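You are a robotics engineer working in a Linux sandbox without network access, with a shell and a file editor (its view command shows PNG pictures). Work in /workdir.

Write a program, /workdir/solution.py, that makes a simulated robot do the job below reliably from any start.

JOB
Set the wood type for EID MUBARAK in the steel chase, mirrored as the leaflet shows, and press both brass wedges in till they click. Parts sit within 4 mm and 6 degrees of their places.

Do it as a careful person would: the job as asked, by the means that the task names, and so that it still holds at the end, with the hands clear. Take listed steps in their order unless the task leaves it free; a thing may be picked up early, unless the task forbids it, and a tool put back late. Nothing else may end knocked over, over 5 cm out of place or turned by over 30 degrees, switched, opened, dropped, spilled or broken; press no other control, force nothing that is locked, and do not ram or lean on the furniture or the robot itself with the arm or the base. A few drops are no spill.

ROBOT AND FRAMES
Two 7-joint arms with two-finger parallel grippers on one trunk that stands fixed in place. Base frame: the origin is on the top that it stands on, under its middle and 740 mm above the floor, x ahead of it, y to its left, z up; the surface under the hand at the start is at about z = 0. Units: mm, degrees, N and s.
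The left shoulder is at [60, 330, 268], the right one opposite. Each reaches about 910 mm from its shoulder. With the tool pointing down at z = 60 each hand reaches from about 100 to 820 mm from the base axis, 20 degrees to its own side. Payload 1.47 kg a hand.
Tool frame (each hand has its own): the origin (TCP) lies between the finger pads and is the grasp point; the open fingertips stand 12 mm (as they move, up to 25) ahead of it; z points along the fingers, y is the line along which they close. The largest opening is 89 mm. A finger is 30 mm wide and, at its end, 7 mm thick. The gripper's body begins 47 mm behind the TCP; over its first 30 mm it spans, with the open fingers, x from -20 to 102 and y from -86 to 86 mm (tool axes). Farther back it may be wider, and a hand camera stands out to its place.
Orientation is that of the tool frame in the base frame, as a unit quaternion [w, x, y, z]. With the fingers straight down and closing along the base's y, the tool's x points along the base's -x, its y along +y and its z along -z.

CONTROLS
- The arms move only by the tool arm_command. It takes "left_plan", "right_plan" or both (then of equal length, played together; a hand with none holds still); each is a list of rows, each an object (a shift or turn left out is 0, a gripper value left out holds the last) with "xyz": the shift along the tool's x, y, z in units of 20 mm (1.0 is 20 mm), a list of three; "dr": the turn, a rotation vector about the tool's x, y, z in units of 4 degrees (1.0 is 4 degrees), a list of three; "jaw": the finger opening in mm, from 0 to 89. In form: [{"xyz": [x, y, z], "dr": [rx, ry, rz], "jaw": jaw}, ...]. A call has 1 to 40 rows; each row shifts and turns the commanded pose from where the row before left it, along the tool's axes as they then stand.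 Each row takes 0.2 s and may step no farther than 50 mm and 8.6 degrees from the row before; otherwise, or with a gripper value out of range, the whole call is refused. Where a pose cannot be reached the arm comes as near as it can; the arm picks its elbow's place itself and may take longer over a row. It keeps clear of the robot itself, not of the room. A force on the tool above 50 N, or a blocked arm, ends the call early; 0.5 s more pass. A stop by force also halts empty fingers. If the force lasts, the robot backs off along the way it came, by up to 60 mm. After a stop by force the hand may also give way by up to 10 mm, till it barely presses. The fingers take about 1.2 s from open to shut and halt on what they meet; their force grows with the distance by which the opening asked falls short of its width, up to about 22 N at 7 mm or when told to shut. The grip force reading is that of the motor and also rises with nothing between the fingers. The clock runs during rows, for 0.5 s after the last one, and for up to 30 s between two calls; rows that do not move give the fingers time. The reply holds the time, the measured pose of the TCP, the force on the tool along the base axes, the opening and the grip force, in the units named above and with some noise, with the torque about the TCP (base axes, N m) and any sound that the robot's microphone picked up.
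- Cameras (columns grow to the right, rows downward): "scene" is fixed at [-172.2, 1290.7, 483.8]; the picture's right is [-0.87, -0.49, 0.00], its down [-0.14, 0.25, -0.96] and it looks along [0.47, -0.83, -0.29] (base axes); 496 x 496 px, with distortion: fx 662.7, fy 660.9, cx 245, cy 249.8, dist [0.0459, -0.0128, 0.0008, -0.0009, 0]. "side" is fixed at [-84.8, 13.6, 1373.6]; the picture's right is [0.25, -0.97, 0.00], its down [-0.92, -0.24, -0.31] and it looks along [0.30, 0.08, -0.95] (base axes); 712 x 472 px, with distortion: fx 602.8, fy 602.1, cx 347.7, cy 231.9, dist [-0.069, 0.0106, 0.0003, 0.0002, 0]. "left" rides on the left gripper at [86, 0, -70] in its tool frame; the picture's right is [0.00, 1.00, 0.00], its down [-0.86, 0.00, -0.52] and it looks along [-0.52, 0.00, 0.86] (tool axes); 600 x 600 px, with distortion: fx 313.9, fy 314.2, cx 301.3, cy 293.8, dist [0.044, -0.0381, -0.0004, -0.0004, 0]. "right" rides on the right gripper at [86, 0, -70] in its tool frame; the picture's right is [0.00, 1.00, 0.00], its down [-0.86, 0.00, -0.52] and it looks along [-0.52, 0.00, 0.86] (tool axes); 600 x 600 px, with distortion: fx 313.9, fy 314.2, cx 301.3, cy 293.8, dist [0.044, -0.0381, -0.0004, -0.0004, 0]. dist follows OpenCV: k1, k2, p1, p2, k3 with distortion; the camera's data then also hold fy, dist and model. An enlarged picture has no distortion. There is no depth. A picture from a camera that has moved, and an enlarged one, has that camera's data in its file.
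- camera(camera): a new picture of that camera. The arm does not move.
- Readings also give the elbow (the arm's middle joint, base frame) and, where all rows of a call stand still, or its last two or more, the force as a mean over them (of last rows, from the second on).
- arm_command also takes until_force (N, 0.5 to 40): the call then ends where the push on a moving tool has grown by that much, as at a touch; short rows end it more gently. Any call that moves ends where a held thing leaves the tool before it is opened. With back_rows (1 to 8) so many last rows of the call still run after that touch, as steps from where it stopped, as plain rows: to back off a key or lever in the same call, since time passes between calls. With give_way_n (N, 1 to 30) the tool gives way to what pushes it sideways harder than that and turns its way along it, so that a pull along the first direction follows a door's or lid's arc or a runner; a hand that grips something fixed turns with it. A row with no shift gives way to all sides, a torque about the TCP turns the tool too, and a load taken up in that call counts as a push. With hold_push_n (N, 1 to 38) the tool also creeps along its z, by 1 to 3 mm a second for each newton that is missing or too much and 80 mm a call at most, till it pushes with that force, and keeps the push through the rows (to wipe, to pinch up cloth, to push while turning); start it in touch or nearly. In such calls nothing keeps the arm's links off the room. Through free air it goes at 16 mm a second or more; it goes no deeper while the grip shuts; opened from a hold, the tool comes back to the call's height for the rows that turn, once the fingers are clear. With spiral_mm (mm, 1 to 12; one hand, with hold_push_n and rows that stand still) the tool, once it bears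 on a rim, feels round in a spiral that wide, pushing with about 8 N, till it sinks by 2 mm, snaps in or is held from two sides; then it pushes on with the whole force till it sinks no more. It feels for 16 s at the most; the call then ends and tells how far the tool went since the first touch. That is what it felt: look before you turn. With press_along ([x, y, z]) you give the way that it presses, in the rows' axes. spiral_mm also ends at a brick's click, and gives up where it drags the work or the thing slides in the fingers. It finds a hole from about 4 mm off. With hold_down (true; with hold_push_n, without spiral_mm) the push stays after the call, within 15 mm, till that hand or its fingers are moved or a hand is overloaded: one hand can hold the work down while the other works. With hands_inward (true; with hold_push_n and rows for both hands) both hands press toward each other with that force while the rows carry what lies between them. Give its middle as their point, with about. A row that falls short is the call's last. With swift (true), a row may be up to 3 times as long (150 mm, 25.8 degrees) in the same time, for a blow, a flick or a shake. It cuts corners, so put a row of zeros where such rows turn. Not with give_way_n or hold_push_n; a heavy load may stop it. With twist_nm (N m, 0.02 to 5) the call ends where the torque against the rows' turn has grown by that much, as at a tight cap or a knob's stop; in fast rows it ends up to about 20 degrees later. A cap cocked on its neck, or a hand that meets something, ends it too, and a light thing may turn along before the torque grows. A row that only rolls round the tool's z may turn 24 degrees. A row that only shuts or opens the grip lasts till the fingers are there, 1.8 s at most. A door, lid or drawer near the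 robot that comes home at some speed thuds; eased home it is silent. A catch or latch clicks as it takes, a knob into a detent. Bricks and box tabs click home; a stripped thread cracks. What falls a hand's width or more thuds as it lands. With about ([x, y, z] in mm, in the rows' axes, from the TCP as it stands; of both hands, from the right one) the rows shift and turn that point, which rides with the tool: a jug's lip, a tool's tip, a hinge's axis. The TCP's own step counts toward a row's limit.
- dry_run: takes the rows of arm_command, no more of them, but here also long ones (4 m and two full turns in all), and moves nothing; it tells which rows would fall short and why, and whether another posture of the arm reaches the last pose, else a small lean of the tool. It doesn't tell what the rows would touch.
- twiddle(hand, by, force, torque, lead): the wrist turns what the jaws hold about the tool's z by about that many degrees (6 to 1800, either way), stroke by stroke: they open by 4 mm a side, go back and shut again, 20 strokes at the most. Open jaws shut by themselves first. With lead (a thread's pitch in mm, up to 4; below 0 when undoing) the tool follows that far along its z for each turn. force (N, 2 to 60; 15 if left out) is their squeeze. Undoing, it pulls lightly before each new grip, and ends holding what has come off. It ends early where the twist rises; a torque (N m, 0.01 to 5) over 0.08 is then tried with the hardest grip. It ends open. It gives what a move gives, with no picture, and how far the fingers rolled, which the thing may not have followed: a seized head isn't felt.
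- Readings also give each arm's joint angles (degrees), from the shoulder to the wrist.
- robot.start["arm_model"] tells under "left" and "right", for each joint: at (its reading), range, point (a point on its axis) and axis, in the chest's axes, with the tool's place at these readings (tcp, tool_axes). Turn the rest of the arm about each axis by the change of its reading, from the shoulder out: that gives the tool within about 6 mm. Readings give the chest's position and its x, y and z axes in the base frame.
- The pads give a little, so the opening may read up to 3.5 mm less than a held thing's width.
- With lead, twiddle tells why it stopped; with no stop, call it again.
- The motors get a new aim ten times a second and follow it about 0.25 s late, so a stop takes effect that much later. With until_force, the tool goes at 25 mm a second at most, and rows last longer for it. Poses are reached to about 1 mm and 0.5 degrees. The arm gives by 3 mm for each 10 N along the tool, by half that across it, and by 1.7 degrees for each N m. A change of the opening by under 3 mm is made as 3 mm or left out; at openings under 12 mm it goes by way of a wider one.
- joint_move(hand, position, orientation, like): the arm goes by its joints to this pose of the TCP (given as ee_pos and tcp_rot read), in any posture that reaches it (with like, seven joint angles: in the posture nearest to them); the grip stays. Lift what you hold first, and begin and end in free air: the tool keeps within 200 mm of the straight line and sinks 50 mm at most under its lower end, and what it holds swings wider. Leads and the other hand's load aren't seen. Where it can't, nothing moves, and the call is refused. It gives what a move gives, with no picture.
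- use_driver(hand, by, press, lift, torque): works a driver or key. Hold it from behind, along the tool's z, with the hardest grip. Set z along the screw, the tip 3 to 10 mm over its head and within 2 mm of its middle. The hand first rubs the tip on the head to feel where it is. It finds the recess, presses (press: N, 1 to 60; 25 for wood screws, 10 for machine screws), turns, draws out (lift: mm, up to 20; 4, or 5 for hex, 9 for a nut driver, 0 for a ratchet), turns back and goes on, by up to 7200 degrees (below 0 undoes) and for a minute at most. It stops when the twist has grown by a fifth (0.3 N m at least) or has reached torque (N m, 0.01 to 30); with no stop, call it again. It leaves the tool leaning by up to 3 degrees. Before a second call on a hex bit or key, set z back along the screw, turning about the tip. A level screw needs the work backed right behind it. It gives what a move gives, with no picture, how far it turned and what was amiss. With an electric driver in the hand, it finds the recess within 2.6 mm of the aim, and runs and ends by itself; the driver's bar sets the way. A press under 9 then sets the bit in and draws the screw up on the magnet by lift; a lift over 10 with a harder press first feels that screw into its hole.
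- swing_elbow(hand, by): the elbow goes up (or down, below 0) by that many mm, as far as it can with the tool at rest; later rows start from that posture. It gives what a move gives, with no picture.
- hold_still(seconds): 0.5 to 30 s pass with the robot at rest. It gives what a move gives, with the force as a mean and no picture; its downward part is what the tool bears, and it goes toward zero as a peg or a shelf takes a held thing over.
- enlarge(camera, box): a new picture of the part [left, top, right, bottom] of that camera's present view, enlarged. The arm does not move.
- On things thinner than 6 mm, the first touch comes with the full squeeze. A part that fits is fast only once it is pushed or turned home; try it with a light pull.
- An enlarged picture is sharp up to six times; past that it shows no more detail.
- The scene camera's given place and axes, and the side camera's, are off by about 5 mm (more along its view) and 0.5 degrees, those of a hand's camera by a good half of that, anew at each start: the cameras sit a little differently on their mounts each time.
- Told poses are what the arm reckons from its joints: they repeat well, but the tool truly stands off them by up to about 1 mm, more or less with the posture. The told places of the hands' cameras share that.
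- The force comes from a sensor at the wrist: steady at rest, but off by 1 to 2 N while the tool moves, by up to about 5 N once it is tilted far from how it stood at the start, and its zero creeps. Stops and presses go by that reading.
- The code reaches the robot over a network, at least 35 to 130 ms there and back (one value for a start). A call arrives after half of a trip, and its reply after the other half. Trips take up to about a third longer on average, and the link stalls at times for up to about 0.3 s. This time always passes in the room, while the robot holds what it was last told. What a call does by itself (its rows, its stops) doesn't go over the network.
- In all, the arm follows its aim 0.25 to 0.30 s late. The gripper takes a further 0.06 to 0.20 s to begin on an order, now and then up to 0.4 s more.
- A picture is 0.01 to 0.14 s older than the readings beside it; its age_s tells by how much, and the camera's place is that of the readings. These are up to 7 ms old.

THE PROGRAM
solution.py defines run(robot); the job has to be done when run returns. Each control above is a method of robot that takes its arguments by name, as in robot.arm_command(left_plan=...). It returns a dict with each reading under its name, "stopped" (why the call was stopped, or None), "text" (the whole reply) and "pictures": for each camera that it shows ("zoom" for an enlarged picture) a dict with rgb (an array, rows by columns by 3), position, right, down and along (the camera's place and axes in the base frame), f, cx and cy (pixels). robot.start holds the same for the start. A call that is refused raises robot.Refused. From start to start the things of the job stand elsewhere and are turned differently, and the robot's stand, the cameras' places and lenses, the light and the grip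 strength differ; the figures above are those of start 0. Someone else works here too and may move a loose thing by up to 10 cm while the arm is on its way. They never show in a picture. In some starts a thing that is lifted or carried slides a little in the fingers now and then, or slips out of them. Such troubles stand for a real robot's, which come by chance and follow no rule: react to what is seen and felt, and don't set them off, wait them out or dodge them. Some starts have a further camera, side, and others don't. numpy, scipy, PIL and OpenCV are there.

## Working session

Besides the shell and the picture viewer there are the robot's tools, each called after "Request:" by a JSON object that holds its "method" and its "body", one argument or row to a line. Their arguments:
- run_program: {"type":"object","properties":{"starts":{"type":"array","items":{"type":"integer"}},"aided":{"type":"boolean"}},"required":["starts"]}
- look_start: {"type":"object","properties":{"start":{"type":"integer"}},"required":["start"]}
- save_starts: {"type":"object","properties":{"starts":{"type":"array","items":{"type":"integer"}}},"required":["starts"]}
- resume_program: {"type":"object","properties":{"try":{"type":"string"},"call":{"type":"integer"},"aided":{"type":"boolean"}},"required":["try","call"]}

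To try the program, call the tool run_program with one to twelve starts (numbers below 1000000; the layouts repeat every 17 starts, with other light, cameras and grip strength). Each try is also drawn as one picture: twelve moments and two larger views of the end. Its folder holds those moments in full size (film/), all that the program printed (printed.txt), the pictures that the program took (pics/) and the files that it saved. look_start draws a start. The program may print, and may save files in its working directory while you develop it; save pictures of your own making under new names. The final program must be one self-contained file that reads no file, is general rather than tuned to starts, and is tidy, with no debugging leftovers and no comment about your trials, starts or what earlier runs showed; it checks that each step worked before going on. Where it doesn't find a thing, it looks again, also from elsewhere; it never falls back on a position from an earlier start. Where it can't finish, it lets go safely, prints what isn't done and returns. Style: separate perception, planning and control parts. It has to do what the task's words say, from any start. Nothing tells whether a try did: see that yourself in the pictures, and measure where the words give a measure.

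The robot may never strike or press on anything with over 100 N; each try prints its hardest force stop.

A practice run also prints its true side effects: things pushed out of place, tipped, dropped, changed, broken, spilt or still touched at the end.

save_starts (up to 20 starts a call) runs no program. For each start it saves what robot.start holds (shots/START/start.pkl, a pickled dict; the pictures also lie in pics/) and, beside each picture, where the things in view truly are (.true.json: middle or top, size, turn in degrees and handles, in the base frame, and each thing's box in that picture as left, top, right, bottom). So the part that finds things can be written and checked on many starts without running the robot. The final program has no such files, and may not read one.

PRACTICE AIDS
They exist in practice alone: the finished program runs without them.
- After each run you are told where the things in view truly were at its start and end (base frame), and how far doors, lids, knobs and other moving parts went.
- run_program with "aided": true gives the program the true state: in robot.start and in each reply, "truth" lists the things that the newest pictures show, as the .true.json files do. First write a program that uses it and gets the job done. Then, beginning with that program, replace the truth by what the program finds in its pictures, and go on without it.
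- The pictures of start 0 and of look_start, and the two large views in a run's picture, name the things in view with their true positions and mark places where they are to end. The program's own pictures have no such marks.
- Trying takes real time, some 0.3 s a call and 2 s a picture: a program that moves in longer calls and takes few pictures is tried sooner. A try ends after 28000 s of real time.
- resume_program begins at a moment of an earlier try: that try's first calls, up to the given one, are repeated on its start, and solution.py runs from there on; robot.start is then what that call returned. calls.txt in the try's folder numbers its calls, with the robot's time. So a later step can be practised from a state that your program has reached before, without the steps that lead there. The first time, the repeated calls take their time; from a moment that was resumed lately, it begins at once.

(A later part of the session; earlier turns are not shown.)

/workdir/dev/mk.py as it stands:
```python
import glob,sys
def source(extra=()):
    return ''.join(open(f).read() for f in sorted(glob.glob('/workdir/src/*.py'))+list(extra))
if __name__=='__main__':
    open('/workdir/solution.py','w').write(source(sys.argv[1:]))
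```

```bash
cd /workdir && cat dev/common.py | head -40; cat dev/rec.py; cat lib_dev.py | head -30
```

```text
import sys,pickle,glob,json,time; sys.path[:0]=['/workdir','/workdir/dev']
import mk
open('/tmp/sol.py','w').write(mk.source()); sys.path.insert(0,'/tmp')
from sol import *
import sol
from lib_dev import load,truth,wr
np.set_printoptions(suppress=True,precision=2,linewidth=200)
def kind_of(n):
    w=n.split()
    return 'wedge' if 'wedge' in n else 'chase' if 'chase' in n else 'board' if 'board' in n else 'leaflet' if 'leaflet' in n else w[1].upper() if w[0]=='letter' else w[0]
def tpose(t):
    k=kind_of(t['name']); c=t['centre']
    if k in('chase','board'): return flat(c[0],c[1],0,t['yaw']+90*(k=='board' and t['size'][0]<t['size'][1]))
    if k=='wedge': return flat(c[0],c[1],t['foot_top_z'][0]+7.5,t['yaw'])@turn(Y,-90) if t['tilt']>45 else flat(c[0],c[1],t['foot_top_z'][0]+10.5,t['yaw'])
    return flat(c[0],c[1],sum(t['foot_top_z'])/2,t['yaw'])
def draw(pic,items,k=1):
    im=cv2.resize(pic.rgb.astype(np.uint8),None,fx=k,fy=k,interpolation=cv2.INTER_CUBIC)
    for shape,pose,col in items:
        p,_,_=shape.edges(apply(inverse(pose),pic.eye)); p=apply(pose,p); p=p[pic.sees(p)]
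        for u in (pic.project(p)+.5)*k-.5: cv2.circle(im,(int(u[0]*16),int(u[1]*16)),16,col,-1,cv2.LINE_AA,4)
    return im
def tile(ims,n,sz,labels=None):
    out=[]
    for i,im in enumerate(ims):
        k=sz/max(im.shape[:2]); im=cv2.resize(im,None,fx=k,fy=k,interpolation=cv2.INTER_AREA if k<1 else cv2.INTER_CUBIC)
        c=np.zeros((sz,sz,3),np.uint8); c[:im.shape[0],:im.shape[1]]=im[:sz,:sz]
        if labels: cv2.putText(c,str(labels[i]),(3,14),0,0.45,(0,255,255),1)
        out.append(c)
    while len(out)%n: out.append(out[0]*0)
    return np.vstack([np.hstack(out[i:i+n]) for i in range(0,len(out),n)])
def pk(f): return pickle.load(open(f,'rb'))
def show(p): return f'{p[:3,3]} yaw {yaw_of(p):.1f} z {p[:3,2]}'
import pickle,zlib
def records(f):
    out=[]
    with open(f,'rb') as h:
        while True:
            try: out.append(pickle.loads(zlib.decompress(pickle.load(h))))
            except EOFError: return out
def shots(f):
    """(call number, side, shot, last readings) of a recording"""
    out=[]; n=0
    for name,k,r in records(f):
        if isinstance(r,str): continue
        if name=='start':
            last=r; out+=[(0,s,r['pictures'][s],r) for s in('left','right')]; continue
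        n+=1
        if name in('camera','enlarge'):
            if k['camera'] in('left','right'): out.append((n,k['camera'],list(r['pictures'].values())[0],last))
        elif 't' in r and name!='dry_run': last=r
    return out
import pickle, json, glob, numpy as np, cv2
def load(s): return pickle.load(open(f'shots/{s}/start.pkl','rb'))
def truth(s):
    out=[]
    for f in sorted(glob.glob(f'shots/{s}/pics/*.true.json')):
        for t in json.load(open(f))['things']:
            if not any(o['name']==t['name'] and o['centre']==t['centre'] for o in out): out.append(t)
    return out
from scipy.spatial.transform import Rotation as Rot
def Rz(a): return Rot.from_euler('z',a,degrees=True).as_matrix()
def proj(c,P):
    d=np.asarray(P,float)-c['position']; z=d@c['along']; x=d@c['right']/z; y=d@c['down']/z
    if 'dist' in c:
        k1,k2,p1,p2,k3=c['dist']; r2=x*x+y*y; k=1+k1*r2+k2*r2*r2
        x,y=x*k+2*p1*x*y+p2*(r2+2*x*x), y*k+p1*(r2+2*y*y)+2*p2*x*y
    return np.stack([c['cx']+c['f']*x,c['cy']+c.get('fy',c['f'])*y],-1)
def rect(c,P,R,hx,hy,s):
    xs=np.arange(-hx*s,hx*s+1)/s; ys=np.arange(hy*s,-hy*s-1,-1)/s
    X,Y=np.meshgrid(xs,ys); W=np.array(P)+X[...,None]*R[:,0]+Y[...,None]*R[:,1]
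    uv=proj(c,W).astype(np.float32)
    return cv2.remap(c['rgb'],uv[...,0],uv[...,1],cv2.INTER_CUBIC)
def wr(f,im): cv2.imwrite(f,cv2.cvtColor(im,cv2.COLOR_RGB2BGR) if im.ndim==3 else im)
```

```bash
cd /workdir; ls; wc -l src/*.py; cat src/11_finding.py
```

```text
dev
lib_dev.py
pics
runs
shots
solution.py
src
start0
state.pkl
   174 src/00_head.py
   316 src/10_perception.py
   427 src/11_finding.py
   315 src/12_scene.py
   171 src/20_arm.py
   190 src/21_space.py
   288 src/22_steps.py
   125 src/30_control.py
   552 src/40_job.py
  2558 total


# ---- Finding the large things ----

TABLE_STEP = 8.0
TABLE = grid(np.arange(-80, 1200, TABLE_STEP), np.arange(-880, 960, TABLE_STEP), [0.0])[:, :, 0]


def agreement(picture, measure, points, values, yaws, mask=True):
    """For each yaw and place on the table: how well a pattern of values at points agrees with the picture."""
    rim = int(np.linalg.norm(points[:, :2], axis=1).max() / TABLE_STEP) + 2
    layers = {}
    for z in np.unique(points[:, 2]):
        level = TABLE + z * Z
        seen = (picture.sees(level) & mask).astype(np.float32)
        value = measure(picture.colours(level, TABLE_STEP * picture.focal[0] / 1500)) * seen
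        layers[z] = np.pad([seen, value, value ** 2], ((0, 0), (rim, rim), (rim, rim)))
    rows, columns = TABLE.shape[:2]
    scores = []
    for yaw in yaws:
        cells = np.round(apply(turn(Z, yaw), points)[:, :2] / TABLE_STEP).astype(int) + rim
        sums = {value: np.zeros((3, rows, columns), np.float32) for value in np.unique(values)}
        for (i, j), z, value in zip(cells, points[:, 2], values):
            sums[value] += layers[z][:, i:i + rows, j:j + columns]
        count, total, squares = sum(sums.values())
        count = np.maximum(count, 1)
        product = sum(value * part[1] for value, part in sums.items())
        pattern = sum(value * part[0] for value, part in sums.items())
        scatter = np.maximum(squares / count - (total / count) ** 2, 0) + 1e-3
        scores.append((product - pattern * total / count) / np.sqrt(scatter))
    return np.array(scores) / (len(values) * values.std())


def best_place(scores, yaws):
    k, i, j = np.unravel_index(scores.argmax(), scores.shape)
    return flat(*TABLE[i, j], yaws[k])


def leaflet_pattern(spacing):
    width, height = LEAFLET_SIZE
    columns, rows = np.arange(6 - width / 2, width / 2, 1.3 * spacing), np.arange(14, height, spacing)
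    across, up = grid(columns, rows).reshape(-1, 2).T
    values = np.zeros(len(up))
    for left, right, bottom, top, shade in LEAFLET_PRINT:
        values[(across > left) & (across < right) & (up > bottom) & (up < top)] = np.log(shade)
    lean = np.radians(LEAFLET_LEAN)
    return np.column_stack([across, up * np.sin(lean), up * np.cos(lean)]), values


def refine_leaflet(pictures, pose):
    """The leaflet's pose near a guess, and how well its print then matches in each picture, up to 1."""
    points, values = leaflet_pattern(8)

    def matches(candidate):
        placed = apply(candidate, points)
        shades = [(brightness(picture.colours(placed[None]))[0], picture.sees(placed)) for picture in pictures]
        return np.array([np.corrcoef(shade[seen], values[seen])[0, 1] * np.sqrt(seen.mean())
                         if seen.mean() > 0.2 else 0 for shade, seen in shades]).clip(0)

    for size in (6, 6, 3, 3, 1.5):
        pose = max((pose @ flat(x, y, 0, yaw / 2.5) for x, y, yaw in grid(*[(0, -size, size)] * 3).reshape(-1, 3)),
                   key=lambda candidate: np.sum(matches(candidate) ** 2))
    return pose, matches(pose)


def find_leaflet(pictures):
    """The leaflet's pose, or None."""
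    yaws = np.arange(-165, -14, 7.5)
    scores = sum(agreement(picture, brightness, *leaflet_pattern(23), yaws).clip(0) ** 2 for picture in pictures)
    for _ in range(3):
        guess = best_place(scores, yaws)
        pose, matches = refine_leaflet(pictures, guess)
        if matches.max() > 0.5 and np.sum(matches ** 2) > 0.42:
            return pose
        scores[:, np.linalg.norm(TABLE - guess[:3, 3], axis=-1) < 40] = 0
    return None


FIRM = 5.0


def is_chase(found):
    return found.hits > 70 and share(found) > 0.55 and found.weakest > 0.35


def find_chase(picture, mask, blockers=()):
    """The chase's pose, or None."""
    points = grid((-126, -112, -90, -45, 0, 45, 90, 112, 126), (-63, -28, 0, 28, 63), [12]).reshape(-1, 3)
    in_slot = np.any([(points[:, 1] == line.y) & (np.abs(points[:, 0]) < line.half_length) for line in LINES], 0)
    in_bed = (np.abs(points[:, :2]) < CHASE_BED).all(1) & ~in_slot
    around = along_outline(rectangle(*CHASE_HALF[:2] + 14), 36)[0] + 12 * Z
    yaws = np.arange(0, 360, 6)
    scores = (agreement(picture, redness, points, in_bed * 1.0, yaws, mask).clip(0)
              * agreement(picture, woodiness, np.vstack([points, around]),
                          np.r_[np.zeros(len(points)), np.ones(len(around))], yaws, mask).clip(0))
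    fits = []
    for _ in range(4):
        guess = best_place(scores, yaws)
        scores[:, np.linalg.norm(TABLE - guess[:3, 3], axis=-1) < 14] = 0
        fits += [fit([picture], SHAPES["chase"], guess @ turn(Z, yaw), NEAR_LEVEL, 12.0, blockers) for yaw in (0, 180)]
    best = max(fits, key=lambda found: found.hits * found.weakest)
    turned_round = fit([picture], SHAPES["chase"], best.pose @ turn(Z, 180), NEAR_LEVEL, 3.0, blockers)
    is_sure = is_chase(best) and best.firmness > FIRM and best.hits > max(280, turned_round.hits + 15)
    return best.pose if is_sure else None


def find_boards(pictures, mask):
    inside = grid(np.linspace(-120, 120, 6), (-58, 0, 58), [8]).reshape(-1, 3)
    around = along_outline(rectangle(*BOARD_HALF[:2] + 12), 45)[0] + 8 * Z
    yaws = np.arange(0, 180, 6)
    scores = sum(agreement(p, warmth, np.vstack([inside, around]), np.r_[np.zeros(len(inside)), np.ones(len(around))],
                           yaws, mask).clip(0) ** 2 for p in pictures)
    boards = []
    while scores.max() > 0.5 and len(boards) < 2:
        found = fit(pictures, SHAPES["board"], best_place(scores, yaws), NEAR_LEVEL, 12.0)
        scores[:, box_distance(Box(found.pose, BOARD_HALF), TABLE) < 50] = 0
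        if share(found) > 0.2:
            boards.append(found.pose)
    return boards


# ---- Finding the type and the wedges ----

PATCH_STEP, PATCH_CELLS = 2.0, 21
TYPE_YAWS = np.arange(0, 360, 12)


def type_templates():
    """For each kind and yaw: a block's face as weights that add up to nil, and the cells that it covers."""
    faces, covers, fine = [], [], 8
    for (kind, outlines), yaw in itertools.product(GLYPHS.items(), TYPE_YAWS):
        drawn = []
        for polygons in (outlines, [rectangle(max(HALF[kind][0], 8.0), 17.5)]):
            canvas = np.zeros((PATCH_CELLS * fine,) * 2, np.float32)
            turned = [np.array(polygon) @ turn(Z, yaw)[:2, :2].T for polygon in polygons]
            cv2.fillPoly(canvas, [np.int32((p[:, ::-1] / PATCH_STEP + PATCH_CELLS / 2) * fine) for p in turned], 1.0)
            drawn.append(cv2.resize(canvas, (PATCH_CELLS,) * 2, interpolation=cv2.INTER_AREA))
        glyph, cover = cv2.GaussianBlur(drawn[0], (0, 0), 0.5).ravel(), drawn[1].ravel()
        centred = np.average(glyph, weights=cover) - glyph
        faces.append(cover * centred / np.sqrt(np.sum(cover * centred ** 2) * cover.sum()))
        covers.append(cover / cover.sum())
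    return np.array(faces).T, np.array(covers).T


TYPE_FACES, TYPE_COVERS = type_templates()


def match_type(picture, plane, wanted, kinds=tuple(GLYPHS)):
    """The cells of a plane grid that may hold a glyph, and their match with each kind at each yaw."""
    blur = 0.4 * PATCH_STEP / picture.pixel_size(plane[wanted].mean(0))
    view = woodiness(picture.colours(plane, blur))
    view -= view.mean()
    busy = cv2.blur(view ** 2, (13, 13)) - cv2.blur(view, (13, 13)) ** 2 > 0.08 ** 2
    windows = np.lib.stride_tricks.sliding_window_view(np.pad(view, PATCH_CELLS // 2, "edge"), (PATCH_CELLS,) * 2)
    patches = windows[wanted & busy].reshape(-1, PATCH_CELLS ** 2)
    chosen = np.repeat([kind in kinds for kind in GLYPHS], len(TYPE_YAWS))
    faces, covers = TYPE_FACES[:, chosen], TYPE_COVERS[:, chosen]
    scatter = np.maximum(patches ** 2 @ covers - (patches @ covers) ** 2, 0) + 0.08 ** 2
    return plane[wanted & busy], (patches @ faces / np.sqrt(scatter)).reshape(-1, len(kinds), len(TYPE_YAWS))


def level_grid(places, z, step):
    low, high = places.min(0) - 24, places.max(0) + 24
    return grid(np.arange(low[0], high[0], step), np.arange(low[1], high[1], step), [z])[:, :, 0]


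def cells_of(places):
    return tuple(np.clip(np.round((places[..., k] - TABLE[0, 0, k]) / TABLE_STEP).astype(int), 0, TABLE.shape[k] - 1)
                 for k in (0, 1))


def spot_type(picture, mask):
    """Places over the masked cells of the table that look like a glyph, the likeliest first."""
    level = level_grid(TABLE[mask], 26.0, PATCH_STEP)
    places, matches = match_type(picture, level, mask[cells_of(level)])
    scores = (matches.max(2) - 0.08 * (np.array(list(GLYPHS)) == "I")).max(1, initial=0)
    spots = []
    while scores.size and scores.max() > 0.55:
        spots.append((float(scores.max()), places[scores.argmax()]))
        scores[np.linalg.norm(places - spots[-1][1], axis=1) < 21] = 0
    return spots


def spot_brass(picture, mask):
    """Places over the masked cells of the table that have the colour and size of a wedge."""
    level = level_grid(TABLE[mask], 11.0, 1.5)
    rgb, wanted = picture.colours(level, 0.8), mask[cells_of(level)]
    yellow = yellowness(rgb)
    brass = (yellow > np.percentile(yellow[wanted], 70) + 0.22) & (rgb[..., 1] > 0.6 * rgb[..., 0])
    brass = cv2.morphologyEx((brass & picture.sees(level)).astype(np.uint8), cv2.MORPH_OPEN, np.ones((5, 5)))
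    count, labels = cv2.connectedComponents(brass)
    blobs = [labels == k for k in range(1, count)]
    return sorted(((float(yellow[blob].mean()), level[blob].mean(0)) for blob in blobs
                   if 200 < blob.sum() * 1.5 ** 2 < 2500 and wanted[blob].mean() > 0.3), key=lambda spot: -spot[0])


# ---- Telling what a thing is and how it lies ----

def body(kind, pose):
    return Box(pose, HALF[kind])


def lowest(kind, pose):
    return (apply(pose, WEDGE_CORNERS) if kind == "wedge" else corners(body(kind, pose)))[:, 2].min()


def level(pose, axis):
    """The orientation that a pose takes when one of its axes is turned upward by the shortest way."""
    up = pose[:3, :3] @ axis
    hinge = unit(np.cross(up, Z))
    return turn(hinge, swing(hinge, up, Z)) @ pose_of(axes=pose[:3, :3])


def upper_axis(pose):
    k = np.abs(pose[2, :3]).argmax()
    return np.eye(3)[k] * np.sign(pose[2, k])


def at_height(kind, pose, eye, floor):
    """The pose, moved along the line of sight until the part's lowest corner is at this height."""
    ray = pose[:3, 3] - eye
    return shift(*ray * (floor - lowest(kind, pose)) / ray[2]) @ pose


def settle(picture, kind, found, floors, blockers, shapes=SHAPES):
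    """Of the ways in which a freely fitted part can rest, the one that the picture bears out best.
    Its error is raised where that way is an unusual one; the floors map heights to such a rise."""
    up = upper_axis(found.pose)
    face = apply(found.pose, up * HALF[kind])
    lying = shift(*face) @ level(found.pose, up) @ shift(*-up * HALF[kind])
    ray, options = face - picture.eye, []
    for floor, doubt in floors.items():
        guess = shift(*ray * (floor - lowest(kind, lying)) / ray[2]) @ lying
        resting = fit([picture], shapes[kind], guess, LEVEL, 2.0, blockers)
        options.append(resting._replace(error=resting.error + doubt))
        if angle_between(lying, found.pose) > 5:
            guess = at_height(kind, found.pose, picture.eye, floor)
            leaning = fit([picture], shapes[kind], guess, LEANING, 1.5, blockers)
            options.append(leaning._replace(error=1.2 * leaning.error + 0.02 + 0.02 * (floor > 0) + doubt
                                            + 0.02 * max(abs(lowest(kind, leaning.pose) - floor) - 1, 0)))
    return min(options, key=lambda option: option.error)


def star_upright(picture, pose, blockers):
    """Of the five poses that look alike in a star's glyph, the one that fits its block."""
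    centre = shift(0, -1.6, 0)
    poses = [pose @ centre @ turn(Z, 72 * k) @ inverse(centre) for k in range(5)]
    rims = [find_edges(picture, face_rim("star"), candidate, 1.5, blockers) for candidate in poses]
    return poses[np.argmax([np.sum(rim.weights * np.exp(-(rim.offsets / 0.6) ** 2)) for rim in rims])]


def stands_alone(picture, pose):
    """Whether a bar is of ink, with plain wood beside it and nothing like it beyond its ends: so the
    glyph I differs from the stem of another glyph and from a shadow."""
    colours = picture.colours(apply(pose, grid((-5.3, 0, 5.3), np.arange(-13, 14, 2), [10])[:, :, 0]))
    beyond = picture.colours(apply(pose, grid((-20, 20), (-1, 0, 1), [11.5])[:, :, 0][..., [1, 0, 2]])).mean(1)
    ink, sides = np.median(colours[1], 0), colours[[0, 2]]
    wood = np.percentile(woodiness(sides) - woodiness(ink), 15, axis=1) > 0.25
    warmer = np.median(warmth(sides), 1) - warmth(ink) > 0.08
    ends = np.linalg.norm(np.log((beyond + 10) / (ink + 10)), axis=1) > 0.2
    return (wood & warmer).any() and ends.all()


def shows_wood(picture, kind, pose, blockers):
    """Whether the edges of a block's wood are where its glyph puts them."""
    return share(fit([picture], BARE_SHAPES[kind], pose, (2, 2, 2, 8, 8, 2), 2.0, blockers)) > 0.62


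def identify_type(picture, place, blockers):
    """The kind and the free fit of a glyph near a place; both are None where there is none."""
    around = level_grid(place[None] + [[-16], [16]], 26.0, PATCH_STEP)
    places, matches = match_type(picture, around, np.linalg.norm(around - place, axis=-1) < 13)
    if not len(places):
        return None, None
    best, options = matches.max(0), []
    for _ in range(7):
        k, j = np.unravel_index(best.argmax(), best.shape)
        best[k, (j + np.arange(-2, 3)) % len(TYPE_YAWS)] = -1
        kind = list(GLYPHS)[k]
        if kind in ("star", "I"):
            best[k] = -1
        guess = flat(*places[matches[:, k, j].argmax()] - 11.5 * Z, TYPE_YAWS[j])
        options.append((kind, fit([picture], SHAPES[kind], guess, FREE, 4.0, blockers)))
    kind, found = max(options, key=lambda option: merit(option[1]))
    if share(found) < 0.85 or found.seen < 0.55 * len(SHAPES[kind].signs) or not -8 < lowest(kind, found.pose) < 32:
        return None, None
    if kind == "I" and not stands_alone(picture, found.pose):
        return None, None
    return kind, found._replace(pose=star_upright(picture, found.pose, blockers)) if kind == "star" else found


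def tumbled_guesses(picture, kind, places):
    """Poses near the places in which a block's glyph, tilted in any way, matches; the best first."""
    cells = grid(*[np.arange(-40, 40.1, PATCH_STEP)] * 2, [0])[:, :, 0]
    wanted = np.abs(cells).max(-1) <= 18
    slants = [np.eye(4)] + [turn(apply(turn(Z, heading), X), slant)
                            for slant, count in ((28, 6), (46, 10), (60, 14))
                            for heading in np.arange(count) * 360 / count]
    guesses = []
    for place, slant in itertools.product(places, slants):
        sight = unit(picture.eye - place)
        hinge = unit(np.cross(Z, sight))
        plane = shift(*place) @ turn(hinge, swing(hinge, Z, sight)) @ slant
        if plane[2, 2] > -0.3:
            middles, matches = match_type(picture, apply(plane, cells), wanted, [kind])
            if matches.max(initial=0) > 0.6:
                cell, _, k = np.unravel_index(matches.argmax(), matches.shape)
                face = pose_of(middles[cell], plane[:3, :3]) @ turn(Z, TYPE_YAWS[k]) @ shift(z=-HALF[kind][2])
                guesses.append((matches.max(), face))
    return [pose for _, pose in sorted(guesses, key=lambda guess: -guess[0])]


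def identify_tumbled(picture, kind, guess, floors, blockers):
    """The fit of a block that may lean or lie on its side, if both its glyph and its wood are there; else None."""
    guess = at_height(kind, guess, picture.eye, min(floors))
    found = fit([picture], SHAPES[kind], guess, (30, 30, 10, 20, 20, 30), 4.0, blockers)
    if share(found) < 0.75 or found.seen < 0.45 * len(SHAPES[kind].signs):
        return None
    centre = shift(0, -1.6, 0)
    alike = [found.pose @ centre @ turn(Z, 72 * k) @ inverse(centre) for k in range(5 if kind == "star" else 1)]
    found = max((fit([picture], SECOND_SHAPES[kind], pose, FREE, 3.0, blockers) for pose in alike), key=merit)
    found = settle(picture, kind, found, floors, blockers, SECOND_SHAPES)
    return found if share(found) > 0.75 else None


def bare_guesses(picture, kind, near):
    """Poses round a place in which the picture shows a bare wooden face of a block on top; the best first."""
    step, guesses = 1.25, []
    cells = grid(*[np.arange(-130, 131, step)] * 2, [0])[:, :, 0]
    for rest, yaw in itertools.product((turn(Y, 90), turn(X, 90), turn(X, 180)), range(0, 180, 10)):
        half = np.abs(rest[:3, :3]) @ wood_of(kind).half
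        plane = apply(flat(*near[:2], 6 + 2 * half[2], yaw), cells)
        rgb = picture.colours(plane, 0.5 / picture.pixel_size(near))
        shade, reach = np.log(rgb + 10), np.round(half[:2] / step).astype(int)
        sides, inside = [], 0
        for k in (0, 1):
            change = np.tanh(np.linalg.norm(np.roll(shade, 1, k) - np.roll(shade, -1, k), axis=-1) / 0.2)
            side = cv2.blur(change, np.roll((2 * reach[1 - k] - 1, 1), k).tolist())
            sides += [np.roll(side, way * reach[k], k) for way in (-1, 1)]
            inside += cv2.blur(change, (2 * reach[::-1] - 5).tolist())
        scores = np.mean(sides, 0) + np.min(sides, 0) - inside
        peaks = (scores == cv2.dilate(scores, np.ones((13, 13)))) & (scores > 0.4) & (warmth(rgb) > 0.06)
        peaks[peaks] = picture.sees(plane[peaks])
        guesses += [(score, flat(*place - half * Z, yaw) @ rest) for score, place in zip(scores[peaks], plane[peaks])]
    return [pose for _, pose in sorted(guesses, key=lambda guess: -guess[0])]


def like_poses(kind, pose):
    """The poses in which a block's wood fills about the same room as in this one."""
    wood = wood_of(kind)
    turns = [axes for axes in Rotation.create_group("O").as_matrix()
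             if np.abs(np.abs(axes) @ wood.half - wood.half).max() < 2.6]
    poses = [pose @ wood.pose @ pose_of(axes=axes) @ inverse(wood.pose) for axes in turns]
    return [shift(z=lowest(kind, pose) - lowest(kind, other)) @ other for other in poses]


def track(picture, kind, pose, floors, blockers, shapes):
    """The fit of a part that lies within some millimetres of a pose."""
    guesses = [pose, shift(*pose[:3, 3]) @ level(pose, upper_axis(pose))]
    guesses += [slide(picture, shapes[kind], guess, 8.0, blockers) for guess in guesses]
    fits = [fit([picture], shapes[kind], guess, (10, 10, 4, 8, 8, 10), reach, blockers)
            for guess, reach in zip(guesses, (5.0, 5.0, 2.0, 2.0))]
    free = max(fits, key=merit)
    resting = settle(picture, kind, free, floors, blockers, shapes)
    alike = distance(resting.pose, free.pose) < 6 and angle_between(resting.pose, free.pose) < 6
    return free._replace(pose=resting.pose) if alike and share(free) > share(resting) else resting


def fit_in_hand(picture, shapes, kind, guess, tool):
    spread = (2, 0.5, 1.5, 0.7, 5, 0.7) if kind == "wedge" else (5, 0.5, 3, 0.7, 8, 1.5)
    fits = [fit([picture], shapes[kind], guess, spread, reach, axes=tool[:3, :3]) for reach in (2.5, 7.0)]
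    return max(fits, key=merit)


def hangs_upside_down(picture, pose, tool):
    """Whether a held wedge fits the picture better with its tapered end the other way."""
    fits = [fit_in_hand(picture, SHAPES, "wedge", pose @ turn(Y, angle), tool) for angle in (0, 180)]
    return merit(fits[1]) > merit(fits[0])


def wedge_fits(picture, place, floors, blockers):
    """Fits of a wedge near a place, one for each way that it may rest, the best first."""
    ways = (turn(Y, -90), 360), (np.eye(4), 180), (turn(Y, 180), 180), (turn(X, 90), 360)
    outlines = [fit([picture], SECOND_SHAPES["wedge"], flat(*place, yaw) @ way, (30, 30, 5, 15, 15, 30), 6.0, blockers)
                for way, turns in ways for yaw in range(0, turns, 30)]
    guesses = [found.pose for found in distinct(outlines, 5)]
    aside = unit(np.cross(guesses[0][:3, 1], place - picture.eye))
    guesses += [shift(*offset * aside) @ guesses[0] @ turn(Y, angle)
                for offset in (0, 4, -4) for angle in (0, 90, 180, 270)]
    fits = [fit([picture], SHAPES["wedge"], guess, (30, 30, 3, 12, 12, 30), 3.0, blockers) for guess in guesses]
    return distinct([settle(picture, "wedge", found, floors, blockers) for found in distinct(fits, 5)], 5)


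def shows_set_wedge(picture, goal, blockers):
    """Whether a wedge stands in its slot at the goal. An empty slot has much the same edges,
    so its top has to be of brass, and nothing round it."""
    half = HALF["wedge"]
    found = max((fit([picture], SHAPES["wedge"], goal @ shift(0.5, 0, z), IN_SLOT, 3.0, blockers, goal[:3, :3])
                 for z in (-1, 2)), key=merit)
    local = grid(np.arange(-24, 25, 2), np.arange(-30, 31, 2), half[2:])[:, :, 0]
    plane = apply(found.pose, local)
    brass = brassiness(picture.colours(plane, 1.0)) * picture.sees(plane, blockers)
    top = np.percentile(brass[(np.abs(local) <= half - (2, 2, 0)).all(-1)], 15)
    beside = np.percentile(brass[~hides(Box(found.pose, half + 3), picture.eye, 2 * plane - picture.eye)], 98)
    return share(found) > 0.45 and top > max(0.35, beside + 0.1)


def distinct(fits, most):
    """The best fits of a wedge that point different ways."""
    chosen = []
    for found in sorted(fits, key=merit, reverse=True):
        if len(chosen) < most and all(found.pose[:3, 2] @ other.pose[:3, 2] < 0.9 for other in chosen):
            chosen.append(found)
    return chosen


def shows_brass(picture, pose, blockers):
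    """Whether a good part of a wedge's outline has brass inside it."""
    edges = find_edges(picture, SECOND_SHAPES["wedge"], pose, 3.0, blockers)
    return edges.weights.sum() > 0.3 * max(len(edges.weights), 25)


def is_clear_cut(fits):
    """Whether the best fit of a wedge leaves no doubt about its tapered end."""
    best = fits[0]
    return share(best) > 0.85 and all(merit(best) - merit(other) > 0.45 * best.seen for other in fits
                                      if other.pose[:3, 2] @ best.pose[:3, 2] < 0.7)
```

```bash
cd /workdir; cat /tmp/i.py; echo ------; cat /tmp/i2.py; echo -----; cat dev/data.py; cat dev/mk.py
```

```text
import sys; sys.path.insert(0,'/workdir/dev')
from data import *
run,place,last=sys.argv[1],np.array(eval(sys.argv[2]),float),int(sys.argv[3]); yaw=float(sys.argv[4])
ims=[];labs=[]
for P in pictures(run):
    if P.n>last: break
    if not P.sees(place[None])[0]: continue
    Q=fl(P); mask=np.linalg.norm((TABLE-place)[...,:2],axis=-1)<40
    sp=spot_type(Q,mask)
    f=fit([Q],SHAPES['I'],flat(*place,yaw),FREE,4.0)
    k,found=identify_type(Q,place+(0,0,26-place[2]),[])
    pose=f.pose; picture=Q
    colours = picture.colours(apply(pose, grid((-5.3, 0, 5.3), np.arange(-13, 14, 2), [10])[:, :, 0]))
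    beyond = picture.colours(apply(pose, grid((-20, 20), (-1, 0, 1), [11.5])[:, :, 0][..., [1, 0, 2]])).mean(1)
    ink, sides = np.median(colours[1], 0), colours[[0, 2]]
    print(P.n,P.zoom,'px %.2f'%Q.pixel_size(place),'slant %.0f'%np.degrees(np.arccos(unit(Q.eye-place)[2])),'spots',[(round(s,2),p[:2].round()) for s,p in sp],'share %.2f'%share(f),f.seen,len(SHAPES['I'].signs),'id',k,
      'wood',np.percentile(woodiness(sides) - woodiness(ink), 15, axis=1).round(2),'warm',(np.median(warmth(sides), 1) - warmth(ink)).round(2),'ends',np.linalg.norm(np.log((beyond + 10) / (ink + 10)), axis=1).round(2))
    ims.append(crop(P,shift(*place),[],35,200)); labs.append(str(P.n))
wr('/tmp/a.png',tile(ims,min(len(ims),7),200,labs))
------
import sys; sys.path.insert(0,'/workdir/dev')
from data import *
run,place=sys.argv[1],np.array(eval(sys.argv[2]),float); ns=eval(sys.argv[3])
for P in pictures(run):
    if P.n not in ns: continue
    Q=fl(P); pl=place+(0,0,26-place[2])
    around = level_grid(pl[None] + [[-16], [16]], 26.0, PATCH_STEP)
    places, matches = match_type(Q, around, np.linalg.norm(around - pl, axis=-1) < 16)
    b=matches.max(0)
    print(P.n,{k:(round(float(b[i].max()),2),int(TYPE_YAWS[b[i].argmax()]),places[matches[:,i,b[i].argmax()].argmax()][:2].round().tolist()) for i,k in enumerate(GLYPHS)})
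-----
import sys; sys.path.insert(0,'/workdir/dev')
from common import *; from rec import *
def tool_of(r,side): return pose_of(r[side+'_ee_pos'],Rotation.from_quat(np.roll(r[side+'_tcp_rot'],-1)).as_matrix())
def pictures(run):
    S=shots(f'runs/{run}/rec.pkl'); mounts={}; out=[]
    for n,side,shot,r in S:
        T=tool_of(r,side)
        if side not in mounts:
            told=inverse(T)@Picture.told_pose(shot); f=fit([Picture(shot,told)],finger_rims(),np.eye(4),(4,4,4,.02,.02,.02),6.0); mounts[side]=shift(*-f.pose[:3,3])@told
        P=Picture(shot,T@mounts[side],hand_boxes(T,r[side+'_opening'])); P.n,P.side,P.tool,P.run,P.open,P.zoom=n,side,T,run,r[side+'_opening'],'dist' not in shot; P.rgb=shot['rgb']; out.append(P)
    return out
def crop(P,pose,items,r=35,sz=200):
    c=P.project(pose[:3,3]); h=r/P.pixel_size(pose[:3,3]); k=sz/(2*h)
    A=np.array([[k,0,sz/2-k*c[0]],[0,k,sz/2-k*c[1]]]); im=cv2.warpAffine(np.clip(P.rgb*1.3,0,255).astype(np.uint8),A,(sz,sz),flags=cv2.INTER_CUBIC)
    for shape,ps,col in items:
        p,_,_=shape.edges(apply(inverse(ps),P.eye)); p=apply(ps,p); p=p[P.sees(p)]
        for u in P.project(p)@A[:,:2].T+A[:,2]: cv2.circle(im,(int(u[0]*16),int(u[1]*16)),10,col,-1,cv2.LINE_AA,4)
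    return im
def fl(P):
    Q=copy.copy(P); Q.rgb=P.rgb.astype(np.float32); return Q
RUNS=[('011_start0',0,['crescent']),('011_start5',5,['crescent','E','I'])]
import glob,sys
def source(extra=()):
    return ''.join(open(f).read() for f in sorted(glob.glob('/workdir/src/*.py'))+list(extra))
if __name__=='__main__':
    open('/workdir/solution.py','w').write(source(sys.argv[1:]))
```

```bash
cd /workdir; cat src/12_scene.py
```

```text
# ---- What is known of the scene ----

SHARP = 0.75


class Part:
    """A block or a wedge. It may not be sure yet where a block's glyph or a wedge's tapered end is.
    The pose of a part that a hand has put down is known by feel. A wedge that is home is locked."""

    def __init__(self, kind, pose, sure=True):
        self.kind, self.pose, self.sure = kind, pose, sure
        self.slot = None
        self.held = self.felt = self.locked = False

    @property
    def is_bare(self):
        return not self.sure and self.kind != "wedge"

    @property
    def shapes(self):
        """The sets of shapes by which it is followed, the more exact one first."""
        return (BARE_SHAPES,) if self.is_bare else (SHAPES, SECOND_SHAPES)


class Scene:
    def __init__(self):
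        self.leaflet = self.chase = None
        self.boards, self.parts = [], []
        self.table_points, self.bumps, self.last_seen = [], [], {}

    def forget(self, part):
        self.parts.remove(part)
        self.last_seen[part.kind] = part.pose[:3, 3]

    def boxes(self, without=None):
        boxes = [body(part.kind, part.pose) for part in self.parts if part is not without and not part.held]
        boxes += [Box(board @ shift(z=BOARD_HALF[2]), BOARD_HALF) for board in self.boards]
        return boxes + ([] if self.chase is None else [Box(self.chase @ shift(z=CHASE_HALF[2]), CHASE_HALF)])

    def bodies(self, without=None):
        return [Box(part.pose, HALF[part.kind] + 0.3 * part.held - 0.2) for part in self.parts if part is not without]

    def held_bodies(self):
        return [body(part.kind, part.pose) for part in self.parts if part.held]

    def blockers(self, place, without=None):
        """The things that may hide a part at a place."""
        walls = [] if self.chase is None else [Box(self.chase @ wall.pose, wall.half) for wall in CHASE_WALLS]
        return ([box for box in self.bodies(without) if box_distance(box, place) < 90]
                + [box for box in walls if box_distance(box, place) < 35])

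    def loose(self, kind):
        return [part for part in self.parts if part.kind == kind and part.slot is None]

    def in_slot(self, slot):
        return next((part for part in self.parts if part.slot is slot), None)

    def lacks(self, kind):
        return sum(part.kind == kind for part in self.parts) < sum(slot.kind == kind for slot in SLOTS)

    def is_complete(self):
        return self.chase is not None and not any(self.lacks(kind) for kind in HALF)

    def open_table(self):
        """The cells of the table's plane that are neither under the leaflet nor behind the wall."""
        x, y, _ = np.moveaxis(apply(inverse(self.leaflet), TABLE), -1, 0)
        return (y < WALL_BEHIND_LEAFLET) & ~((np.abs(x) < LEAFLET_SIZE[0] / 2) & (y > 0))

    def is_on_table(self, places):
        """Whether places lie between things that were seen standing on the table."""
        points = np.array(self.table_points + [corner[:2] for box in self.boxes() for corner in corners(box)])
        return Delaunay(points).find_simplex(places[:, :2]) >= 0

    def over_chase(self, places, rim=0.0):
        if self.chase is None:
            return np.zeros(np.shape(places)[:-1], bool)
        return (np.abs(apply(inverse(self.chase), places)[..., :2]) < CHASE_HALF[:2] + rim).all(-1)

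    def floors(self, place, without=None):
        """The heights at which a part's lowest corner may be at a place, each with a doubt about it."""
        if self.over_chase(place, -10):
            floors = {CHASE_FLOOR: 0.0, CHASE_TOP: 0.0}
        else:
            off_board = min([99] + [box_distance(Box(board, BOARD_HALF + 100 * Z), place) for board in self.boards])
            floors = {0.0: 0.08 * (off_board < -15), 2 * BOARD_HALF[2]: 0.04 * len(self.boards) * (off_board > 15)}
            if self.over_chase(place, 10):
                floors[CHASE_TOP] = 0.0
        for part in self.parts:
            box = body(part.kind, part.pose)
            if part is not without and not part.held and box_distance(box, np.r_[place[:2], part.pose[2, 3]]) < 5:
                floors[corners(box)[:, 2].max()] = 0.02
        return floors

    def well_seen(self, picture, balls, steepest=50.0):
        """The cells of the table over which a picture would show a part well; the balls hide some."""
        rays = TABLE + 20 * Z - picture.eye
        seen = self.open_table() & (-unit(rays)[..., 2] > np.cos(np.radians(steepest)))
        for offset in (20 * X, -20 * X, 20 * Y, -20 * Y):
            seen[seen] = picture.sees(TABLE[seen] + 20 * Z + offset, self.held_bodies())
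        ways, centres = unit(rays[seen]), balls[:, :3] - picture.eye
        along = np.clip(ways @ centres.T, 0, np.linalg.norm(rays[seen], axis=1)[:, None])
        squared_gaps = np.sum(centres ** 2, 1) - 2 * along * (ways @ centres.T) + along ** 2
        seen[seen] = (squared_gaps > (0.85 * balls[:, 3]) ** 2).all(1)
        return seen

    def shows_set_type(self, picture):
        """Whether a picture shows any of the blocks that are set, still in its place."""
        return any(share(fit([picture], SHAPES[part.kind], part.pose, (2, 2, 1, 1, 1, 1), 3.0)) > 0.7
                   for part in self.parts if part.slot and part.kind not in ("I", "wedge"))

    def follow_chase(self, picture, search=False):
        """Finds the chase anew in a picture, with what lies in it; tells whether it did."""
        pose = None
        if self.chase is not None:
            guess = flat(*self.chase[:2, 3], 0, yaw_of(self.chase))
            found = fit([picture], SHAPES["chase"], guess, (2, 30, 1, 0.3, 0.3, 30), 5.0, self.bodies(), guess[:3, :3])
            unmoved = distance(found.pose, self.chase) < 4 and angle_between(found.pose, self.chase) < 1.5
            if is_chase(found) and (unmoved or found.firmness > FIRM):
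                pose = found.pose
            elif unmoved and found.hits > 70 and self.shows_set_type(picture):
                pose = found.pose
        if pose is None and search:
            pose = find_chase(picture, self.open_table(), self.held_bodies())
        if pose is None:
            return False
        for part in self.parts:
            if self.over_chase(part.pose[:3, 3]) and not part.held:
                part.pose = pose @ inverse(self.chase) @ part.pose
        self.chase = pose
        return True

    def follow_part(self, picture, part):
        """Finds a part anew, near where it was thought to be; tells whether it did."""
        kind, place = part.kind, part.pose[:3, 3]
        blockers = self.blockers(place, part)
        levelled = shift(*place) @ level(part.pose, upper_axis(part.pose))
        floors = {floor: doubt + 0.05 * (part.felt and abs(floor - lowest(kind, part.pose)) > 5)
                  for floor, doubt in ({CHASE_FLOOR: 0.0} if part.slot else self.floors(place, part)).items()}
        for felt, shapes in itertools.product((True, False)[not part.felt:], part.shapes):
            if felt:
                found = min((fit([picture], shapes[kind], guess, (3, 3, 0.7, 1, 1, 3), 3.0, blockers)
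                             for guess in (part.pose, levelled)), key=lambda option: option.error)
            else:
                found = track(picture, kind, part.pose, floors, blockers, shapes)
            least = 0.7 if shapes[kind].measure is None else 0.8
            if share(found) > least + 0.06 * felt and angle_between(found.pose, part.pose) < 32:
                if kind != "wedge" or shows_brass(picture, found.pose, blockers):
                    part.pose, part.felt = found.pose, felt
                    return True
        return False

    def is_in_view(self, picture, part):
        shape = part.shapes[0 if part.pose[2, 2] > 0.9 else -1][part.kind]
        points = apply(part.pose, shape.edges(apply(inverse(part.pose), picture.eye))[0])
        return len(points) > 30 and picture.sees(points, self.blockers(part.pose[:3, 3], part)).mean() > 0.6

    def unknown_spots(self, picture, mask):
        """Places in a picture that look like a part where none is known: whether of brass, and where."""
        if not mask.any():
            return []
        spots = [(True, place) for _, place in spot_brass(picture, mask)]
        spots += [(False, place) for score, place in spot_type(picture, mask)
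                  if score > 0.7 or not self.over_chase(place, 8)]
        known = [part for part in self.parts if not part.held]
        return [(brass, place) for brass, place in spots
                if all(box_distance(body(part.kind, part.pose), place - 8 * Z * (not brass)) > 5 for part in known)]

    def identify(self, picture, brass, place):
        """Adds the part that a picture shows at a spot, if it shows one."""
        blockers, floors = self.blockers(place), self.floors(place)
        if brass:
            fits = wedge_fits(picture, place, floors, blockers)
            part = Part("wedge", fits[0].pose, is_clear_cut(fits))
            certain = share(fits[0]) > 0.6 and shows_brass(picture, part.pose, blockers)
        else:
            kind, found = identify_type(picture, place, blockers)
            if kind is None:
                return None
            found = settle(picture, kind, found, floors, blockers)
            part = Part(kind, found.pose)
            doubtful = kind == "I" or not self.lacks(kind)
            certain = share(found) > 0.8 and (not doubtful or shows_wood(picture, kind, found.pose, blockers))
        if not certain or any(distance(other.pose, part.pose) < 11 for other in self.parts):
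            return None
        if not self.lacks(part.kind) and (self.over_chase(place, 8) or not self.loose(part.kind)):
            return None
        self.parts.append(part)
        self.table_points.append(part.pose[:2, 3])
        return part

    def take_in(self, picture, mask):
        """Brings the parts over the masked cells up to date with a sharp picture; gives those seen again."""
        seen = []
        for part in list(self.parts):
            place = part.pose[:3, 3]
            if part.held or part.locked or not mask[cells_of(place)] or picture.pixel_size(place) > SHARP:
                continue
            if self.is_in_view(picture, part):
                if self.follow_part(picture, part):
                    seen.append(part)
                elif part.slot is None:
                    self.forget(part)
        for brass, place in self.unknown_spots(picture, mask)[:6]:
            if picture.pixel_size(place) < SHARP:
                self.identify(picture, brass, place)
        self.raise_sunken()
        for last, slot in zip(SLOTS, SLOTS[1:]):
            if slot.kind == "wedge" and self.in_slot(last):
                self.find_set_wedge(picture, slot)
        return seen

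    def find_set_wedge(self, picture, slot):
        """Puts a wedge that was lost or misjudged into its slot, if a picture shows it there."""
        goal = self.chase @ slot.pose
        wedge = next((part for part in self.parts if part.kind == "wedge" and distance(part.pose, goal) < 20), None)
        is_open = not self.sits(wedge, slot) if wedge else self.lacks("wedge")
        if is_open and picture.pixel_size(goal[:3, 3]) < SHARP:
            if shows_set_wedge(picture, goal, self.blockers(goal[:3, 3], wedge)):
                if wedge is None:
                    wedge = Part("wedge", goal)
                    self.parts.append(wedge)
                wedge.pose, wedge.sure = goal @ shift(0.5, 0, 2.5), True

    def raise_sunken(self):
        """Raises the parts that were seen a little too low onto the table or the board."""
        for part in self.parts:
            if not part.held and not self.over_chase(part.pose[:3, 3]):
                depths = np.array([0, 2 * BOARD_HALF[2]]) - lowest(part.kind, part.pose)
                part.pose = shift(z=depths[depths < 2.5].max(initial=0)) @ part.pose

    def find_tumbled(self, picture, kind, near, radius):
        """Adds a block of this kind that leans or lies on its side near a place, if the picture shows one."""
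        places = grid(*[np.arange(-radius, radius + 1, 36)] * 2, [22]).reshape(-1, 3) + near * (1, 1, 0)
        known = self.bodies()
        guesses = [guess for guess in tumbled_guesses(picture, kind, places[picture.sees(places)])
                   if not any(hides(box, picture.eye, apply(guess, [HALF[kind] * Z - 3 * Z]))[0]
                              and distance(box.pose, guess) < 18 for box in known)]
        fits = [identify_tumbled(picture, kind, guess, self.floors(guess[:3, 3]), self.blockers(guess[:3, 3]))
                for guess in guesses[:16]]
        fits = [found for found in fits if found and all(distance(box.pose, found.pose) > 11 for box in known)]
        if fits:
            self.parts.append(Part(kind, max(fits, key=merit).pose))

    def find_bare(self, pictures, kind, near):
        """Adds a block of this kind that hides its glyph, if the last picture and another show it near a place."""
        picture, known, guesses = pictures[-1], self.bodies(), []
        for guess in bare_guesses(picture, kind, near):
            is_new = all(distance(guess, other) > 8 or angle_between(guess, other) > 25 for other in guesses)
            if len(guesses) < 10 and is_new and not any(hides(box, picture.eye, guess[:3, 3]) for box in known):
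                guesses.append(guess)
        options = []
        for guess in guesses:
            floors, blockers = self.floors(guess[:3, 3]), self.blockers(guess[:3, 3])
            found = fit([picture], BARE_SHAPES[kind], guess, FREE, 3.0, blockers)
            found = settle(picture, kind, found, floors, blockers, BARE_SHAPES)
            if share(found) > 0.75 and all(distance(box.pose, found.pose) > 11 for box in known):
                for other in pictures[:-1]:
                    again = fit([other], BARE_SHAPES[kind], found.pose, (4, 4, 1, 1, 1, 2), 4.0, blockers)
                    if share(again) > 0.72 and min(found.hits, again.hits) > 60:
                        options.append((merit(found) + merit(again), found.pose))
        if options:
            self.parts.append(Part(kind, max(options, key=lambda option: option[0])[1], sure=False))

    def find_glyph(self, pictures, block):
        """Settles how a bare block lies, as far as the pictures tell."""
        kind, blockers, options = block.kind, self.blockers(block.pose[:3, 3], block), []
        for pose in like_poses(kind, block.pose):
            glyphs, woods = ([fit([picture], shapes[kind], pose, (4, 4, 1, 1, 1, 4), 3.0, blockers)
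                              for picture in pictures] for shapes in (SHAPES, BARE_SHAPES))
            options.append((sum(map(merit, glyphs)) + 0.5 * sum(map(merit, woods)), pose, glyphs[-1]))
        _, block.pose, glyph = max(options, key=lambda option: option[0])
        block.sure = share(glyph) > 0.75 and glyph.seen > 0.45 * len(SHAPES[kind].signs)
        block.felt = False

    def find_taper(self, picture, wedge):
        """Settles how a wedge lies, from a picture along its length."""
        place = wedge.pose[:3, 3]
        fits = wedge_fits(picture, place, self.floors(place, wedge), self.blockers(place, wedge))
        if share(fits[0]) > 0.7:
            wedge.pose, wedge.sure, wedge.felt = fits[0].pose, is_clear_cut(fits), False
            self.raise_sunken()

    def follow_held(self, picture, part, tool):
        """Finds how a held part sits in the fingers; tells whether it did."""
        for shapes in part.shapes:
            found = fit_in_hand(picture, shapes, part.kind, part.pose, tool)
            if share(found) > 0.65:
                part.pose = found.pose
                return True
        return False

    def in_the_way(self, part, pose, room, others):
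        """The one of the others that comes nearest to a part in this pose, if it leaves less room; else None."""
        points = apply(pose, grid(*[np.linspace(-half, half, 9) for half in HALF[part.kind]]).reshape(-1, 3))
        gaps = {other: box_distance(body(other.kind, other.pose), points).min()
                for other in others if other is not part}
        return min((other for other in gaps if gaps[other] < room), key=gaps.get, default=None)

    def misfit(self, part, slot):
        """How far a part is from its place: its shift in the chase's axes, and the angle."""
        goal = self.chase @ slot.pose
        turns = (0, 180) if part.kind in ("I", "wedge") else (0,)
        return apply(inverse(goal), part.pose[:3, 3]), min(angle_between(goal @ turn(Z, a), part.pose) for a in turns)

    def sits(self, part, slot):
        """Whether a part is well within what is allowed; a wedge may still stand proud."""
        offset, angle = self.misfit(part, slot)
        middle, allowed = ((1, 0, 1), (2.8, 2.0, 3.5)) if part.kind == "wedge" else ((0.5, 0, 0.4), (2.8, 2.0, 2.0))
        return bool(np.all(np.abs(offset - middle) < allowed)) and angle < 4.5 and not part.is_bare

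    def slot_of(self, part):
        """The slot in which a part sits, or None."""
        return next((slot for slot in SLOTS if slot.kind == part.kind and self.sits(part, slot)), None)
```

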